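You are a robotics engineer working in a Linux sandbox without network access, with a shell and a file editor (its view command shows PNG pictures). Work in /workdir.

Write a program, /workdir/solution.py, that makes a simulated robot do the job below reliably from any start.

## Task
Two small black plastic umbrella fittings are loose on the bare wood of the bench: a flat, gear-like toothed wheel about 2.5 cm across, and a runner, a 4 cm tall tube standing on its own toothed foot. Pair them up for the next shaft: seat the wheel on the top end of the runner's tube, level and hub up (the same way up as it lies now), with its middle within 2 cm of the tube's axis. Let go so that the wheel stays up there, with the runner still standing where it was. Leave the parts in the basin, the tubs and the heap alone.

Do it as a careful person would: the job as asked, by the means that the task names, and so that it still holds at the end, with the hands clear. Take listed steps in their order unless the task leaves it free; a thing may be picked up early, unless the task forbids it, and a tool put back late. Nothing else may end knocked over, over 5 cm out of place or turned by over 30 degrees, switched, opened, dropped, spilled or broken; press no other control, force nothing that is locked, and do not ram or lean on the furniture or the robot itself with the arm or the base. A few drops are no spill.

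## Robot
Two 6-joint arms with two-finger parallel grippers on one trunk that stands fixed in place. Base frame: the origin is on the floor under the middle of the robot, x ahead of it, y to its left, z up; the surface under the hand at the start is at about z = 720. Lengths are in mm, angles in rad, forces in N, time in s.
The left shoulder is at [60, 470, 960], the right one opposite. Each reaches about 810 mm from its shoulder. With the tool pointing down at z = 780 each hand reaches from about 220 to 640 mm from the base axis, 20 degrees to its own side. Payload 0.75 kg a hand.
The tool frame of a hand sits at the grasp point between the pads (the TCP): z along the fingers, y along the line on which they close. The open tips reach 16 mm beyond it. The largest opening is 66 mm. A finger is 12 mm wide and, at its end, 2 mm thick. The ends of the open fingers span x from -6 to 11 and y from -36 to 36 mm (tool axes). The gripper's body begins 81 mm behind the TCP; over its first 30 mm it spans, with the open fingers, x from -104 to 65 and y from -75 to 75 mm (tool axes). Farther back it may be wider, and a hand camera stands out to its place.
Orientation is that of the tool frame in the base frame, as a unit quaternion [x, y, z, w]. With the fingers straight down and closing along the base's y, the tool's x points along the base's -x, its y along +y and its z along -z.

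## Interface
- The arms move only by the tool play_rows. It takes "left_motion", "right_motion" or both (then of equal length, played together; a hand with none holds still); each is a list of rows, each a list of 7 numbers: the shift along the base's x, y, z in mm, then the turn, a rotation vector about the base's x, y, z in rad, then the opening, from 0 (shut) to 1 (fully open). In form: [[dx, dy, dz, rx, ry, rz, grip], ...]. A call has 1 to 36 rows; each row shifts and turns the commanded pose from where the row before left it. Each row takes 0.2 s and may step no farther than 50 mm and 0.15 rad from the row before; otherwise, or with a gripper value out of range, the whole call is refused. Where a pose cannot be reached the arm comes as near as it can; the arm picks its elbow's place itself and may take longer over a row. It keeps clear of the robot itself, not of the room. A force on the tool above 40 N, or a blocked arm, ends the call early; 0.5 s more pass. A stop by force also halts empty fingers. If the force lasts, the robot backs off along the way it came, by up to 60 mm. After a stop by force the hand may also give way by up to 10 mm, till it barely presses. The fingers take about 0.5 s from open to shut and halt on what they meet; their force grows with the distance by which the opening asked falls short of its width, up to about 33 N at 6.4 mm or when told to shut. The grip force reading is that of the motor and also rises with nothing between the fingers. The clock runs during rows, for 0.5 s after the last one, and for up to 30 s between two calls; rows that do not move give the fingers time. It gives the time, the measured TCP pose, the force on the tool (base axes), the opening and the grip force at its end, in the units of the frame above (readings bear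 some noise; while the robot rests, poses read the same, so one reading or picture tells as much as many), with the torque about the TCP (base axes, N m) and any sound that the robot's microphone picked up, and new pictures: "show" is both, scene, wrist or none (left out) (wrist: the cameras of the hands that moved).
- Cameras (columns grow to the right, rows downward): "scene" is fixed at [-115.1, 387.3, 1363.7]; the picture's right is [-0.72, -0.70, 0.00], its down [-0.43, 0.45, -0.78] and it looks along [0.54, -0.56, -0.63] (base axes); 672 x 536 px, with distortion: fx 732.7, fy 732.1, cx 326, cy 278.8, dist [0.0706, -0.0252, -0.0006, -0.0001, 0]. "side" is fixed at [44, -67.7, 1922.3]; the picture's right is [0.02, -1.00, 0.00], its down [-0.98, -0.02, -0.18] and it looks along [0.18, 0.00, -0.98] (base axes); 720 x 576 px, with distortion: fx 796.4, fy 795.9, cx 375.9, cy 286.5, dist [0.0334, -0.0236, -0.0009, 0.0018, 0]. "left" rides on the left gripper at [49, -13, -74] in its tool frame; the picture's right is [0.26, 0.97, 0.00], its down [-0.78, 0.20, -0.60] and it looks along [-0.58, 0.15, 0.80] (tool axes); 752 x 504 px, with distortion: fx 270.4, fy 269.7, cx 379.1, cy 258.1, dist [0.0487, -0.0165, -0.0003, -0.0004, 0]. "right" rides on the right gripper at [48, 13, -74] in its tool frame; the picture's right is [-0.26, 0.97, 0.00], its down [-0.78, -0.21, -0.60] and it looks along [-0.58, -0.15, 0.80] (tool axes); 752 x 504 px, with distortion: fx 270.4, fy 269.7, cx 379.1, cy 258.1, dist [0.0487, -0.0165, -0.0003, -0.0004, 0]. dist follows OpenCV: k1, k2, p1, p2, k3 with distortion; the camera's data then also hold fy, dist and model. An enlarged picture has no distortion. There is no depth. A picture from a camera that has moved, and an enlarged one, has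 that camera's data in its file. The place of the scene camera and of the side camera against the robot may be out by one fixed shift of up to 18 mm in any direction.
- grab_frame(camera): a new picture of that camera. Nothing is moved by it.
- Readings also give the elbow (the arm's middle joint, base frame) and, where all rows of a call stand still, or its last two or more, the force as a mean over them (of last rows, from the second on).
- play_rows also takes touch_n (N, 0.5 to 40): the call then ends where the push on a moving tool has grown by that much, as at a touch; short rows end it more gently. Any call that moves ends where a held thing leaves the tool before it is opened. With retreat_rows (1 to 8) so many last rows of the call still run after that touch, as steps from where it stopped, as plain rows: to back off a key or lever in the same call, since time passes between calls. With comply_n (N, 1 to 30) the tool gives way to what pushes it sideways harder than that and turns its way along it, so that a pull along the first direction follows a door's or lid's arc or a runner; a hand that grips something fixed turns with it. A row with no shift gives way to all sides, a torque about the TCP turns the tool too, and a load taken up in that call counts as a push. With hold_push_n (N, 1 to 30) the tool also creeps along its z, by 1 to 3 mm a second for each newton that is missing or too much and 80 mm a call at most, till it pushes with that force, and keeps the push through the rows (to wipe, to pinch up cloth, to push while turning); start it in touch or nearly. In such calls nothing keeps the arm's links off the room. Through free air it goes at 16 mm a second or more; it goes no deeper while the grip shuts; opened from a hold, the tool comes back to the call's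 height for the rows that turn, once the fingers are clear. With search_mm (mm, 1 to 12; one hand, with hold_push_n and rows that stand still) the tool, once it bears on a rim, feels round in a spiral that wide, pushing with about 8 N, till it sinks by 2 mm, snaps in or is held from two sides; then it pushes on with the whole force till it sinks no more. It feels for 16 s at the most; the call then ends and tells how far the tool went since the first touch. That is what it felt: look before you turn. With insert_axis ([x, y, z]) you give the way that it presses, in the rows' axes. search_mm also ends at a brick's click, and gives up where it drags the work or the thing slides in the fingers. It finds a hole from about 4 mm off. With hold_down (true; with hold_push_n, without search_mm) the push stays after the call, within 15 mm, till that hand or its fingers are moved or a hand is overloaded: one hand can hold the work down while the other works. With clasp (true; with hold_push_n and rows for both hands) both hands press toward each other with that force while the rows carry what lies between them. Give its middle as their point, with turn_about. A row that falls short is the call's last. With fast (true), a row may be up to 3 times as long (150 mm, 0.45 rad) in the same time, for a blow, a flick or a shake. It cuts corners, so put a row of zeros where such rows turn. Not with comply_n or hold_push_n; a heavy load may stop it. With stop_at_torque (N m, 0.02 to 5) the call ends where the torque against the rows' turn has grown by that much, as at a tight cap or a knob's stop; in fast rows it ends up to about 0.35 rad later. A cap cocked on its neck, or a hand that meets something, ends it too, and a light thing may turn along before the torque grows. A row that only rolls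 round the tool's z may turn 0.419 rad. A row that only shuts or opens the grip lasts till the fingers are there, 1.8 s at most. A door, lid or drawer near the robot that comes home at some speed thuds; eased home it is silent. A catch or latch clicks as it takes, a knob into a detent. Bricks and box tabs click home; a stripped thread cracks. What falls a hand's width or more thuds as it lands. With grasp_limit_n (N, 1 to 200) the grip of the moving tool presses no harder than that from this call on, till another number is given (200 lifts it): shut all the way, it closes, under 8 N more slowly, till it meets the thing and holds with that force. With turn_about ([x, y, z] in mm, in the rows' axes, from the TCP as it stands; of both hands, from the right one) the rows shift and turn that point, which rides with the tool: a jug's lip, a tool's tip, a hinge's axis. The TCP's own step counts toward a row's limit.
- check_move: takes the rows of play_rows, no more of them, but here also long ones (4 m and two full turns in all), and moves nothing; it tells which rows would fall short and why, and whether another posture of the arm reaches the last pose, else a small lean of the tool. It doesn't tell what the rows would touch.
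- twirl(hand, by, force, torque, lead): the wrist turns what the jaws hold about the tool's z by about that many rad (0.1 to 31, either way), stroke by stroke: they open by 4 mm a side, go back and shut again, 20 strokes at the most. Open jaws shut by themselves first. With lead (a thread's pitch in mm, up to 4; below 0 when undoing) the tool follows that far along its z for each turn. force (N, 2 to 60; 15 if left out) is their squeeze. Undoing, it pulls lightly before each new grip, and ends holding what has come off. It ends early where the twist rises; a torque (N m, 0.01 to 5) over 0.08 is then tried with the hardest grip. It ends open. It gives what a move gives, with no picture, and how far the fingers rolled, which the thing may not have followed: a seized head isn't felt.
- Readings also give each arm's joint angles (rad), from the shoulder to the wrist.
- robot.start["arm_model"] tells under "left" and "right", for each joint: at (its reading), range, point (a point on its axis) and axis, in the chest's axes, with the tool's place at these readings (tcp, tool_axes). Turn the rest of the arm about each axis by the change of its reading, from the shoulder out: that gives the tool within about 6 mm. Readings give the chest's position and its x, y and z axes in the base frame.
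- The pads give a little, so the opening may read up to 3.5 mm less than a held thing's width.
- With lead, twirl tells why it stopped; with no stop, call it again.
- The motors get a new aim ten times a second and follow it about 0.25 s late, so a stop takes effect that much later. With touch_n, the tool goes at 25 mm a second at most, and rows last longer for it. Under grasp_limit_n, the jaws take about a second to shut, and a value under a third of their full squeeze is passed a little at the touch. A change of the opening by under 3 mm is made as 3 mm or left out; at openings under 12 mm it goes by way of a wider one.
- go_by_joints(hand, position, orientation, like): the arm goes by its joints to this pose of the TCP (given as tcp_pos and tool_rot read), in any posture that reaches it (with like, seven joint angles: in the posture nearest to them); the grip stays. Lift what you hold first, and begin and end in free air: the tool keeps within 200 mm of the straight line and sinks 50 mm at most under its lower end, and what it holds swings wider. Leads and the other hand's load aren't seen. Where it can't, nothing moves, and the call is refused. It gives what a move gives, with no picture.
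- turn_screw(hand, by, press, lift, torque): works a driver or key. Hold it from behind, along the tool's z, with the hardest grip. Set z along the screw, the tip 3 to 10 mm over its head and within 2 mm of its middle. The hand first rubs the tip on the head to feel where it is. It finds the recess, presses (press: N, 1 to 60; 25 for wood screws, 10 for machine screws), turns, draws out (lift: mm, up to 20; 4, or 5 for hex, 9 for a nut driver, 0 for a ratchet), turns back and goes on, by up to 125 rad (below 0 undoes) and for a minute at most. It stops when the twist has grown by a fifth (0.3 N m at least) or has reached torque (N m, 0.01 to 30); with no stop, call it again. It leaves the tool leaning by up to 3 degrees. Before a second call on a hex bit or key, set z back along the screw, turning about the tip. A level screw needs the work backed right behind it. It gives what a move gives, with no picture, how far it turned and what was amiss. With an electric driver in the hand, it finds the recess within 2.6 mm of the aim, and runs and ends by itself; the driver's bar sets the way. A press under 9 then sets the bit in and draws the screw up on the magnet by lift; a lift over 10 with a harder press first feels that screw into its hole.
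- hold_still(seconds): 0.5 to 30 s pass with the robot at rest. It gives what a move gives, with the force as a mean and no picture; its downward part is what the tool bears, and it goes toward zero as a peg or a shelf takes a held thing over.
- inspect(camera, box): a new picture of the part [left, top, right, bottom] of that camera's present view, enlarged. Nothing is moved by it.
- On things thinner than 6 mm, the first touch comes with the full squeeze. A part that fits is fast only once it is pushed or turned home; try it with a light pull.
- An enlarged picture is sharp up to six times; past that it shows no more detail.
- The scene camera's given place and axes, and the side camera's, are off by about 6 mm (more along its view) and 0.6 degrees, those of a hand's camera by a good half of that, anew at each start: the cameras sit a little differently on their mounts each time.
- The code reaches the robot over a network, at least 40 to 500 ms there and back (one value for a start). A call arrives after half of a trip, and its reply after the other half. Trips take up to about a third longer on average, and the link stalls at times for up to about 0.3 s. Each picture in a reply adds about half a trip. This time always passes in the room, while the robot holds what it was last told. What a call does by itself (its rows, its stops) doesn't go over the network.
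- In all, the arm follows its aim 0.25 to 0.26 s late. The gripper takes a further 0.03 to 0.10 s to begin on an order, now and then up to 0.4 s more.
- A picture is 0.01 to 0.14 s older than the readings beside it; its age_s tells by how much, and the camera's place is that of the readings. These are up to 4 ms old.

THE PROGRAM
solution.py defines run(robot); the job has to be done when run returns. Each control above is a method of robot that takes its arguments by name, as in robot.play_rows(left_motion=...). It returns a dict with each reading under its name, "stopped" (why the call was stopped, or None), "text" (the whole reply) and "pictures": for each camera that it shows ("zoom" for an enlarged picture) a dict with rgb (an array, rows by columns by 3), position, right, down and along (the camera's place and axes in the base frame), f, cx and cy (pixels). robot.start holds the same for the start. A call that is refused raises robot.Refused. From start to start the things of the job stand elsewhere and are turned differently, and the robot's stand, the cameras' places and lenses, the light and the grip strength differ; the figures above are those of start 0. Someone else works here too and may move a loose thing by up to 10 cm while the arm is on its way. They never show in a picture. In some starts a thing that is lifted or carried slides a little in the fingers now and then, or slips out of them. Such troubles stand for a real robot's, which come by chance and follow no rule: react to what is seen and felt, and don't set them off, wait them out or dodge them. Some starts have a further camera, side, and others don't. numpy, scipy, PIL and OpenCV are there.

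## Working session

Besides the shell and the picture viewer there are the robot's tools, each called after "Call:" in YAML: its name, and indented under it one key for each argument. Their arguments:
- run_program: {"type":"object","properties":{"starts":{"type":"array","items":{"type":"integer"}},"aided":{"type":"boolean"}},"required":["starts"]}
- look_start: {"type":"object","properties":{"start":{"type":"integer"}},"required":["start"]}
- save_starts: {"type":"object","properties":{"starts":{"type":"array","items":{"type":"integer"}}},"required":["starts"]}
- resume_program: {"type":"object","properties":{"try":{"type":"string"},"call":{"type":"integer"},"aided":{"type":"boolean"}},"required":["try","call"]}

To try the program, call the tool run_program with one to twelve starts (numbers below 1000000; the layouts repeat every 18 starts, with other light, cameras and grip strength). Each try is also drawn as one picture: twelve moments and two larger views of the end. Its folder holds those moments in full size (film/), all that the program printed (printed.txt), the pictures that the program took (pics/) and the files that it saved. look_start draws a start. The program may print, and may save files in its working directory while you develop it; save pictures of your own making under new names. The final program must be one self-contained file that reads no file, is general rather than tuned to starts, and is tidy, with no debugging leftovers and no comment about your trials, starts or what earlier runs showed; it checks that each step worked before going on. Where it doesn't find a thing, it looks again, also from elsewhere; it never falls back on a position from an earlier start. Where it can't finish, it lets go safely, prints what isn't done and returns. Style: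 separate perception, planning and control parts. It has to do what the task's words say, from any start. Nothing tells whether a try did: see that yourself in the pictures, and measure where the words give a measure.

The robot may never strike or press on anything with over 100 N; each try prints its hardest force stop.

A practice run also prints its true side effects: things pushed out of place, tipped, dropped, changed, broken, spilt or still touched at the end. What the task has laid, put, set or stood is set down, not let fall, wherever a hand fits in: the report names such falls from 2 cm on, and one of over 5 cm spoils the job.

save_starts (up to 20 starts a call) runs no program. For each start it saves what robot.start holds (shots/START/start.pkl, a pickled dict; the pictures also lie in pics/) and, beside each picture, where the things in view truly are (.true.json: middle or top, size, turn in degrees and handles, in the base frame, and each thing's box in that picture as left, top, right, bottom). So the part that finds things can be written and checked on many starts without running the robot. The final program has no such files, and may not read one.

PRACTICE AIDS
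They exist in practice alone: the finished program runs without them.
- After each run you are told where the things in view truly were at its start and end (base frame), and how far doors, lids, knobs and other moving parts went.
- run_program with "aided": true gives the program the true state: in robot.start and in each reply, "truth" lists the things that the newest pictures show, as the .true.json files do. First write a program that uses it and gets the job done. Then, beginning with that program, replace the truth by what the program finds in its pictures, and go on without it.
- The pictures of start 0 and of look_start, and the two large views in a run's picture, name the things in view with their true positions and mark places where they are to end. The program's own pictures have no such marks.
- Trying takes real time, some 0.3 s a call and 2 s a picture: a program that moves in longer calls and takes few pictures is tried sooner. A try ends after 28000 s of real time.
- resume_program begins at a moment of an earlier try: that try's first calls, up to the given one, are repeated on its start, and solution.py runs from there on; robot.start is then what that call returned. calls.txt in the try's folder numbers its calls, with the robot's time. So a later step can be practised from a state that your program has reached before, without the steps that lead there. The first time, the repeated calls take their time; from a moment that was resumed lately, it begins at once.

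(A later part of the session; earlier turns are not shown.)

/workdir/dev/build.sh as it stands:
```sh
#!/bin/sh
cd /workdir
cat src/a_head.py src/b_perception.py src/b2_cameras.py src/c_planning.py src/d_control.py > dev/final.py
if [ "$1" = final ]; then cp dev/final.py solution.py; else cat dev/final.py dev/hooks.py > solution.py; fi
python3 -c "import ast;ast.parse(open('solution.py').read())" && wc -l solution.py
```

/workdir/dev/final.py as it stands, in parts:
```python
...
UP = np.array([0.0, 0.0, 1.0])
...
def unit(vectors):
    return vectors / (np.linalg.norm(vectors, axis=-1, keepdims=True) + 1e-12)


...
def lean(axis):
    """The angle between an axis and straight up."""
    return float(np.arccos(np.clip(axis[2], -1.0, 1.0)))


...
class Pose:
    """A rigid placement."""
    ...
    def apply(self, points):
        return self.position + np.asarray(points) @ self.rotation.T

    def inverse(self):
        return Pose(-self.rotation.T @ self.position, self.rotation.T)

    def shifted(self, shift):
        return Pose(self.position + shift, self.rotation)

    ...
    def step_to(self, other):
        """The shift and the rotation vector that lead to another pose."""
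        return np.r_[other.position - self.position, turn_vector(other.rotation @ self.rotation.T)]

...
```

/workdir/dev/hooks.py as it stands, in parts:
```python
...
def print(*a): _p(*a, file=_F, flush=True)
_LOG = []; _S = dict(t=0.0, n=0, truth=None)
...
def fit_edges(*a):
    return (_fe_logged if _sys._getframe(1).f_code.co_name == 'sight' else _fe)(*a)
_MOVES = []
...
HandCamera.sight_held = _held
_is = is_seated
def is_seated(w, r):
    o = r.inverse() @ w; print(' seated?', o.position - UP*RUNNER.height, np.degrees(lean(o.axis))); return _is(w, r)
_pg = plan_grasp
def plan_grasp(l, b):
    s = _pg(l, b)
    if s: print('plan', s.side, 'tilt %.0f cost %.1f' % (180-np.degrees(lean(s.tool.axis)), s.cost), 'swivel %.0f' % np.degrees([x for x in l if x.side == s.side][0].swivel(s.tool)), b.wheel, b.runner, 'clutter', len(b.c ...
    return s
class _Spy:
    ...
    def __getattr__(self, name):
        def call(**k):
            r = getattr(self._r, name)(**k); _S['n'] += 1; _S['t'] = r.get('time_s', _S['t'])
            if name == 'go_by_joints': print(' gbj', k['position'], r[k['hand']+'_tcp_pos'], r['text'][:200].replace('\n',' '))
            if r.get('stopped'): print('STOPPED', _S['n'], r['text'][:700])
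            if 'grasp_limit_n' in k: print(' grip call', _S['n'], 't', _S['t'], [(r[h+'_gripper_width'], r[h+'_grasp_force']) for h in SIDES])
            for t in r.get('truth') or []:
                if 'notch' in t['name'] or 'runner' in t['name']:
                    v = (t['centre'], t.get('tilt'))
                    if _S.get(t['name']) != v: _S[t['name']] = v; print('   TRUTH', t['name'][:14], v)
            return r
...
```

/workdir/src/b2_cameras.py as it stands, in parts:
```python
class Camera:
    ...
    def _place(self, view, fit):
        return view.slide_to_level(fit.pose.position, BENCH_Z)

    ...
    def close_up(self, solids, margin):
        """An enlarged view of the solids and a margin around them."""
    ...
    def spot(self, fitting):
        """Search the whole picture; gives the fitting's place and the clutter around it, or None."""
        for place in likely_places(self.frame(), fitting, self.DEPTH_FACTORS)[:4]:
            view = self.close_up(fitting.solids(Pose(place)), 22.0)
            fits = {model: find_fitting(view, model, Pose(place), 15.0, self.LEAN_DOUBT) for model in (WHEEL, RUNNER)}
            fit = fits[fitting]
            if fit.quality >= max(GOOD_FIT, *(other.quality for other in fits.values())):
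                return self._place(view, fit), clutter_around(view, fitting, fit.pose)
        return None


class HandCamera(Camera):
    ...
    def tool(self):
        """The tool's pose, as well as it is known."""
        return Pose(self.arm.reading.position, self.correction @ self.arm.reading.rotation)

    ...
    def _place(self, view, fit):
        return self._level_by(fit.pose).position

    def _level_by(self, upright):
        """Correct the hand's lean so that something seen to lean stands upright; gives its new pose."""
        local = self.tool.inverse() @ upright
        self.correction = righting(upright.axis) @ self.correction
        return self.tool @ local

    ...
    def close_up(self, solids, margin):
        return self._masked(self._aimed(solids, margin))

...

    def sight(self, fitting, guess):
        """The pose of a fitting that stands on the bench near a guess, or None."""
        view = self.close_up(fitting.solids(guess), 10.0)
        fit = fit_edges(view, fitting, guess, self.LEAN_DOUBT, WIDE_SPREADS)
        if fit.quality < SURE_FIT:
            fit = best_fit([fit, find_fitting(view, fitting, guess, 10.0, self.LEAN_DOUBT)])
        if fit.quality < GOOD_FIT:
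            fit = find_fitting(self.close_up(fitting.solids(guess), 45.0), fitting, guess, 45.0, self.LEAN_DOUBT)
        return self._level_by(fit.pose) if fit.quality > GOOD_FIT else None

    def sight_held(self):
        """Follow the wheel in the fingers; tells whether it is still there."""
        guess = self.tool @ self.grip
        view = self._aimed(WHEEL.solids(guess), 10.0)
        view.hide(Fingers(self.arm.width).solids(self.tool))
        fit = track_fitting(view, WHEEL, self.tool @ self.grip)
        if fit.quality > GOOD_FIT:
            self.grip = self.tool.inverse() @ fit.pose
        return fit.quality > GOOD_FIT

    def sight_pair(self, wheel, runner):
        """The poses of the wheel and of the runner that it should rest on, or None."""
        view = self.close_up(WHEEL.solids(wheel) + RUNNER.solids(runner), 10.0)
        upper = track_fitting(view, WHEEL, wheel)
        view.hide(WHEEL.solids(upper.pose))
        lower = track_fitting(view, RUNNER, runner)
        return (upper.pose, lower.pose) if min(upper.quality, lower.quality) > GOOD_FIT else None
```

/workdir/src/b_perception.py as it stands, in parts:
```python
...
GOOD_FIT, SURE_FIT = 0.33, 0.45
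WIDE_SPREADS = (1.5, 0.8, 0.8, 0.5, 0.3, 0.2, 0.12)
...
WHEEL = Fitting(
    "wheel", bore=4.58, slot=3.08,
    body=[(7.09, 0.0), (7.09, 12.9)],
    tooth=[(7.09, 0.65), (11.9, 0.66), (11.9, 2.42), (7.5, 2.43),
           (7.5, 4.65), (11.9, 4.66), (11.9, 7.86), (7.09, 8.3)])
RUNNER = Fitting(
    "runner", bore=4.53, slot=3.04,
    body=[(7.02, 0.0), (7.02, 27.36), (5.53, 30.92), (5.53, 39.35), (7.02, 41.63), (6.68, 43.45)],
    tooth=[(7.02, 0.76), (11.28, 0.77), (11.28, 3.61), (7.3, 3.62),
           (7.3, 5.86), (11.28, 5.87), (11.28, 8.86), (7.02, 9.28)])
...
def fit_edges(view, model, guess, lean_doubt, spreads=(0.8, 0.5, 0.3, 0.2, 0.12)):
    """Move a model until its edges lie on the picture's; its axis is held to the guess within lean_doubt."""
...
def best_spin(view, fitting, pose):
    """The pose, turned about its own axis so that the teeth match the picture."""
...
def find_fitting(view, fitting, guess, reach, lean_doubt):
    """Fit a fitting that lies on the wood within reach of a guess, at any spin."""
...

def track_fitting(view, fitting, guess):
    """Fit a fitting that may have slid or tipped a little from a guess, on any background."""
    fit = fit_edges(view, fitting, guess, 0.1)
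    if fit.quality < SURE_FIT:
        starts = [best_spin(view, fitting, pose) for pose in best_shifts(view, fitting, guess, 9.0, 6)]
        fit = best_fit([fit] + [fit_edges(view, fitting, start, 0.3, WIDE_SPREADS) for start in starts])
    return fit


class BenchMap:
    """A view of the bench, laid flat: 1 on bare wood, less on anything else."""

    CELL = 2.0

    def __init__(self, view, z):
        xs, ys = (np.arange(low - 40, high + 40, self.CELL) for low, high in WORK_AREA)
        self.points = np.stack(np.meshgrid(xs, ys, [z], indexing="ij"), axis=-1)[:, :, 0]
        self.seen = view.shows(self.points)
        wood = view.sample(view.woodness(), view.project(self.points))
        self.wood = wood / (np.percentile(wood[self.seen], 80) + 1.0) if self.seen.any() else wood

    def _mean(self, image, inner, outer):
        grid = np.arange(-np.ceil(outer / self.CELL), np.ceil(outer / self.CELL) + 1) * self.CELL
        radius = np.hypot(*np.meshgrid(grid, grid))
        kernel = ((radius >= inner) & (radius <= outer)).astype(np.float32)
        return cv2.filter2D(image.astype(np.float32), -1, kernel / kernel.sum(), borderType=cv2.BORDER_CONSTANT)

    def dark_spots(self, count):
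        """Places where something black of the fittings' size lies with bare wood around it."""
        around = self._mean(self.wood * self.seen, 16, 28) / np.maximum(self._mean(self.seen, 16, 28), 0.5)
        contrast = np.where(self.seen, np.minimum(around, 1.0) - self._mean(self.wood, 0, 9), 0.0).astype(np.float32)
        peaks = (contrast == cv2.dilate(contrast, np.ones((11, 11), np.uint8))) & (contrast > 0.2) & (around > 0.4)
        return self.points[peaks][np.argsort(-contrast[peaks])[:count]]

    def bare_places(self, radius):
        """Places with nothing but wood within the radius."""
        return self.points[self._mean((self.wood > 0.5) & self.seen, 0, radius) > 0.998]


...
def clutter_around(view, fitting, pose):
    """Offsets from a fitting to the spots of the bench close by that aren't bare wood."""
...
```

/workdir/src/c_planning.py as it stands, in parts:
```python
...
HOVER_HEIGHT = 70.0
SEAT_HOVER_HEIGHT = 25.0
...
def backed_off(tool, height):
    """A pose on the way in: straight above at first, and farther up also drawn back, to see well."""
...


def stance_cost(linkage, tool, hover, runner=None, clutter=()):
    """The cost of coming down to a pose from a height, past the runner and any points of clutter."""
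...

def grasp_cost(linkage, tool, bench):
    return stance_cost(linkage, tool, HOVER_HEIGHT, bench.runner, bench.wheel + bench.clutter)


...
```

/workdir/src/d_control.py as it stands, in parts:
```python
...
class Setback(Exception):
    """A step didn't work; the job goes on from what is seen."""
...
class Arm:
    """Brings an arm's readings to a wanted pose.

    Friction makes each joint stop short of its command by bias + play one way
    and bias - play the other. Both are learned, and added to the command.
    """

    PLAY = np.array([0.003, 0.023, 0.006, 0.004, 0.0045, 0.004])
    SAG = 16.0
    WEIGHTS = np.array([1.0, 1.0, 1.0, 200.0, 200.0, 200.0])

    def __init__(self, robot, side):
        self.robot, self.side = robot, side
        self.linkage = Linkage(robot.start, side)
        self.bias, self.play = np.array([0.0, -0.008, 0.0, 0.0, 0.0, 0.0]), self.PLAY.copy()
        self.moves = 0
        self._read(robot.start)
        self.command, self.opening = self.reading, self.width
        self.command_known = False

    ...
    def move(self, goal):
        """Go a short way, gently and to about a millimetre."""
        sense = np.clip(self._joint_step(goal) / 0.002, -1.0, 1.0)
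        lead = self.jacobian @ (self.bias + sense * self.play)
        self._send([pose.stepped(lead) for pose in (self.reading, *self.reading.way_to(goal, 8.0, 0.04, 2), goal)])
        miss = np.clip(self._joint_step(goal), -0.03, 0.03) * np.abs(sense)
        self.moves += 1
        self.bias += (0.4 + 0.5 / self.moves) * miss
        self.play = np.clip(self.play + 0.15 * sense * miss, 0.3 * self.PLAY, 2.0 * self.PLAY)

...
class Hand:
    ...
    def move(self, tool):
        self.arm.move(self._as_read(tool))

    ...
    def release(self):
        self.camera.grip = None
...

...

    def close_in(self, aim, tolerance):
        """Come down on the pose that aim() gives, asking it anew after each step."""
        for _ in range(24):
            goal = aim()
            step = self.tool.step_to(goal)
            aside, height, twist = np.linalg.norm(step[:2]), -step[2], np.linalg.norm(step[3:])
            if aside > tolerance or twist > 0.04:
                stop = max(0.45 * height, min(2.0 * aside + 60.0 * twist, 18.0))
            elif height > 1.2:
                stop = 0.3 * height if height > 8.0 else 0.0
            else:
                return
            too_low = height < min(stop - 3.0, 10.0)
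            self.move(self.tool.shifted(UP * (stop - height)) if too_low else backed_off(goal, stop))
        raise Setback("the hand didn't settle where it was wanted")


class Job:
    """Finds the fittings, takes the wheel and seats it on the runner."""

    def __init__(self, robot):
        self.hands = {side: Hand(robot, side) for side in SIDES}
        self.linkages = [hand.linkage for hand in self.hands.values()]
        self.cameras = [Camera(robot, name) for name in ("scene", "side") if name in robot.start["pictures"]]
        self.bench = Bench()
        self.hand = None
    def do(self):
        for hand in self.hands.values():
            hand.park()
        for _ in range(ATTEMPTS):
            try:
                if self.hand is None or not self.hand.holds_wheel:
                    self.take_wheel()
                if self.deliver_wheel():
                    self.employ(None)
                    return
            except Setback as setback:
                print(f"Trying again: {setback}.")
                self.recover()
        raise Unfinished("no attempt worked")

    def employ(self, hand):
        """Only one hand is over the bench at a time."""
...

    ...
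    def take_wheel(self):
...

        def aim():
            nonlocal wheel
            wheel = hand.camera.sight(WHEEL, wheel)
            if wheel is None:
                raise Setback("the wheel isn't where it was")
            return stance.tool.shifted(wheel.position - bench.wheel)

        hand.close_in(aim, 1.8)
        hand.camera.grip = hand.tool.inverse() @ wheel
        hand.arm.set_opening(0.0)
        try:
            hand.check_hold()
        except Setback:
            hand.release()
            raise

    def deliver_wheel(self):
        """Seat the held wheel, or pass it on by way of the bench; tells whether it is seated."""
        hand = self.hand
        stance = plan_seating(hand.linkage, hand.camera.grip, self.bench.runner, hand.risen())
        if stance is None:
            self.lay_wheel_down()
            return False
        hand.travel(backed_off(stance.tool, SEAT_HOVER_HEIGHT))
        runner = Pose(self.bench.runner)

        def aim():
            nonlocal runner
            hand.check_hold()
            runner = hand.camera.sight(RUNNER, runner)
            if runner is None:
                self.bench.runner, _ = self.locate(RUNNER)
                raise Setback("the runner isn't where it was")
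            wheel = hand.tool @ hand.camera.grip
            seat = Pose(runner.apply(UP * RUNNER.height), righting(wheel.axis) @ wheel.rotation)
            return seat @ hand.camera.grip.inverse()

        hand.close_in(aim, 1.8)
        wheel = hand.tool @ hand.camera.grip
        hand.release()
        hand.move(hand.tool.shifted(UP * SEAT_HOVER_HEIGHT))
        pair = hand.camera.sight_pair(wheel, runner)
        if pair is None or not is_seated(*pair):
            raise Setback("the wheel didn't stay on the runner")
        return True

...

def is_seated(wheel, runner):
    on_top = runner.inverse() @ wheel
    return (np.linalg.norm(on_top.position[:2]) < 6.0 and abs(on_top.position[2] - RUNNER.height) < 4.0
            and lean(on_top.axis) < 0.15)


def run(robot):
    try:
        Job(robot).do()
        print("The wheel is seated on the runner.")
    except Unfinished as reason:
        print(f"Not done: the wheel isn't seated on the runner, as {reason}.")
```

```bash
cd /workdir; python3 - <<'E'
s=open('src/b_perception.py').read()
s=s.replace('''def track_fitting(''','''def identify(view, fitting, guess, reach, lean_doubt):
    """Like find_fitting, but gives None unless the fit is good and better than the other fitting's."""
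    fit = find_fitting(view, fitting, guess, reach, lean_doubt)
    if fit.quality < GOOD_FIT:
        return None
    other = RUNNER if fitting is WHEEL else WHEEL
    rival = fit_edges(view, other, fit.pose, lean_doubt, WIDE_SPREADS)
    return fit if fit.quality > rival.quality else None


def track_fitting(''')
s=s.replace('''class BenchMap:''','''def is_seated(view, runner, lean_doubt):
    """Whether the wheel rests level and hub up on the runner, which stands near the given pose."""
    runner = find_fitting(view, RUNNER, runner, 15.0, lean_doubt)
    if runner.quality < GOOD_FIT:
        return False
    top = runner.pose @ Pose(UP * RUNNER.height)
    wheel = track_fitting(view, WHEEL, best_spin(view, WHEEL, top))
    offset = top.inverse() @ wheel.pose
    along_sight = unit(top.inverse().apply(view.pose.position))
    across_sight = offset.position - along_sight * (offset.position @ along_sight)
    return wheel.quality > GOOD_FIT and np.linalg.norm(across_sight) < 6.0 and lean(offset.axis) < 0.15


class BenchMap:''')
open('src/b_perception.py','w').write(s)

s=open('src/b2_cameras.py').read()
s=s.replace('''            fits = {model: find_fitting(view, model, Pose(place), 15.0, self.LEAN_DOUBT) for model in (WHEEL, RUNNER)}
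            fit = fits[fitting]
            if fit.quality >= max(GOOD_FIT, *(other.quality for other in fits.values())):
                return self._place(view, fit), clutter_around(view, fitting, fit.pose)
        return None
''','''            fit = identify(view, fitting, Pose(place), 15.0, self.LEAN_DOUBT)
            if fit is not None:
                return self._place(view, fit), clutter_around(view, fitting, fit.pose)
        return None

    def sees_wheel_seated(self, runner):
        solids = RUNNER.solids(runner) + WHEEL.solids(runner.shifted(UP * RUNNER.height))
        return is_seated(self.close_up(solids, 12.0), runner, self.LEAN_DOUBT)
''')
a=s.index("    def sight(self"); b=s.index("    def sight_held")
s=s[:a]+'''    def sight(self, fitting, guess):
        """The pose of a fitting that stands on the bench near a guess, or None."""
        view = self.close_up(fitting.solids(guess), 10.0)
        fit = fit_edges(view, fitting, guess, self.LEAN_DOUBT, WIDE_SPREADS)
        if fit.quality < SURE_FIT:
            tracked = fit if fit.quality > GOOD_FIT else None
            fit = identify(view, fitting, guess, 10.0, self.LEAN_DOUBT) or tracked
        if fit is None:
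            fit = identify(self.close_up(fitting.solids(guess), 40.0), fitting, guess, 40.0, self.LEAN_DOUBT)
        return None if fit is None else self._level_by(fit.pose)

'''+s[b:]
a=s.index("    def sight_pair")
s=s[:a].rstrip('\n')+'\n\n\n'
open('src/b2_cameras.py','w').write(s)

s=open('src/d_control.py').read()
s=s.replace('''    PLAY = np.array([0.003, 0.023, 0.006, 0.004, 0.0045, 0.004])
    SAG = 16.0''','''    BIAS = np.array([0.0, -0.028, -0.009, 0.0, 0.0, 0.0])
    PLAY = np.array([0.003, 0.023, 0.006, 0.004, 0.0045, 0.004])
    SAG = 26.0''')
s=s.replace("np.array([0.0, -0.008, 0.0, 0.0, 0.0, 0.0]), self.PLAY.copy()","self.BIAS.copy(), self.PLAY.copy()")
s=s.replace("self.bias += (0.4 + 0.5 / self.moves) * miss","self.bias += (0.35 + 0.4 / self.moves) * miss")
a=s.index("    def close_in"); b=s.index("class Job:")
s=s[:a]+'''    def close_in(self, aim, pause_at=0.0):
        """Come down on the pose that aim() gives, asking it anew after each step."""
        for _ in range(24):
            goal = aim()
            step = self.tool.step_to(goal)
            aside, height, twist = np.linalg.norm(step[:2]), -step[2], np.linalg.norm(step[3:])
            if aside > 2.4 or twist > 0.04:
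                stop = max(0.42 * height, min(2.0 * aside + 60.0 * twist, 18.0))
            elif height > 1.5:
                stop = 0.3 * height if height > 10.0 else 0.3
            else:
                return
            if height > pause_at + 12.0:
                stop = max(stop, pause_at)
            too_low = height < min(stop - 3.0, 10.0)
            self.move(self.tool.shifted(UP * (stop - height)) if too_low else backed_off(goal, stop))
        raise Setback("the hand didn't settle where it was wanted")


'''+s[b:]
s=s.replace('''            return stance.tool.shifted(wheel.position - bench.wheel)

        hand.close_in(aim, 1.8)''','''            goal = stance.tool.shifted(wheel.position - bench.wheel)
            if hand.tool.position[2] - goal.position[2] > RUNNER.height:
                self.check_way_down(goal, wheel.position, stance.cost)
            return goal

        hand.close_in(aim, pause_at=RUNNER.height + 10.0)''')
s=s.replace('''    def deliver_wheel(self):''','''    def check_way_down(self, goal, wheel, planned_cost):
        """Make sure that a runner close by isn't more in the hand's way than the plan allowed for."""
        if np.linalg.norm(self.bench.runner - wheel) > 170.0:
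            return
        found = self.hand.camera.spot(RUNNER)
        if found is not None:
            self.bench.runner = found[0]
            if stance_cost(self.hand.linkage, goal, HOVER_HEIGHT, self.bench.runner) > planned_cost + 5.0:
                raise Setback("the runner is in the way")

    def deliver_wheel(self):''')
s=s.replace('''        hand.close_in(aim, 1.8)
        wheel = hand.tool @ hand.camera.grip
        hand.release()
        hand.move(hand.tool.shifted(UP * SEAT_HOVER_HEIGHT))
        pair = hand.camera.sight_pair(wheel, runner)
        if pair is None or not is_seated(*pair):
            raise Setback("the wheel didn't stay on the runner")
        return True
''','''        hand.close_in(aim)
        hand.release()
        hand.move(hand.tool.shifted(UP * SEAT_HOVER_HEIGHT))
        seated = hand.camera.sees_wheel_seated(runner)
        self.employ(None)
        if not (seated or any(camera.sees_wheel_seated(runner) for camera in self.cameras)):
            raise Setback("the wheel didn't stay on the runner")
        return True
''')
s=s.replace('''                if self.deliver_wheel():
                    self.employ(None)
                    return''','''                if self.deliver_wheel():
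                    return''')
a=s.index("def is_seated"); b=s.index("def run(")
s=s[:a]+s[b:]
open('src/d_control.py','w').write(s)
s=open('src/c_planning.py').read()
a=s.index("def grasp_cost"); b=s.index("def plan_grasp")
s=s[:a]+s[b:]
open('src/c_planning.py','w').write(s)
s=open('dev/hooks.py').read()
a=s.index("_is = is_seated"); b=s.index("_pg = plan_grasp")
s=s[:a]+'''_is = is_seated
def is_seated(*a):
    r = _is(*a); w, ru = Pose(*_LOG[-1]['fit']), Pose(*_LOG[-2]['fit']); o = ru.inverse() @ w
    print(' seated?', r, o.position - UP*RUNNER.height, '%.1f deg q %.2f %.2f' % (np.degrees(lean(o.axis)), _LOG[-2]['q'], _LOG[-1]['q'])); return r
'''+s[b:]
s=s.replace("_sys._getframe(1).f_code.co_name == 'sight'","_sys._getframe(1).f_code.co_name in ('sight', 'identify')")
s=s.replace("            if name == 'go_by_joints': print(' gbj', k['position'], r[k['hand']+'_tcp_pos'], r['text'][:200].replace('\\n',' '))\n","")
s=s.replace("r['text'][:700]","r['stopped']")
open('dev/hooks.py','w').write(s)
E
dev/build.sh
```

```text
1289 solution.py
```

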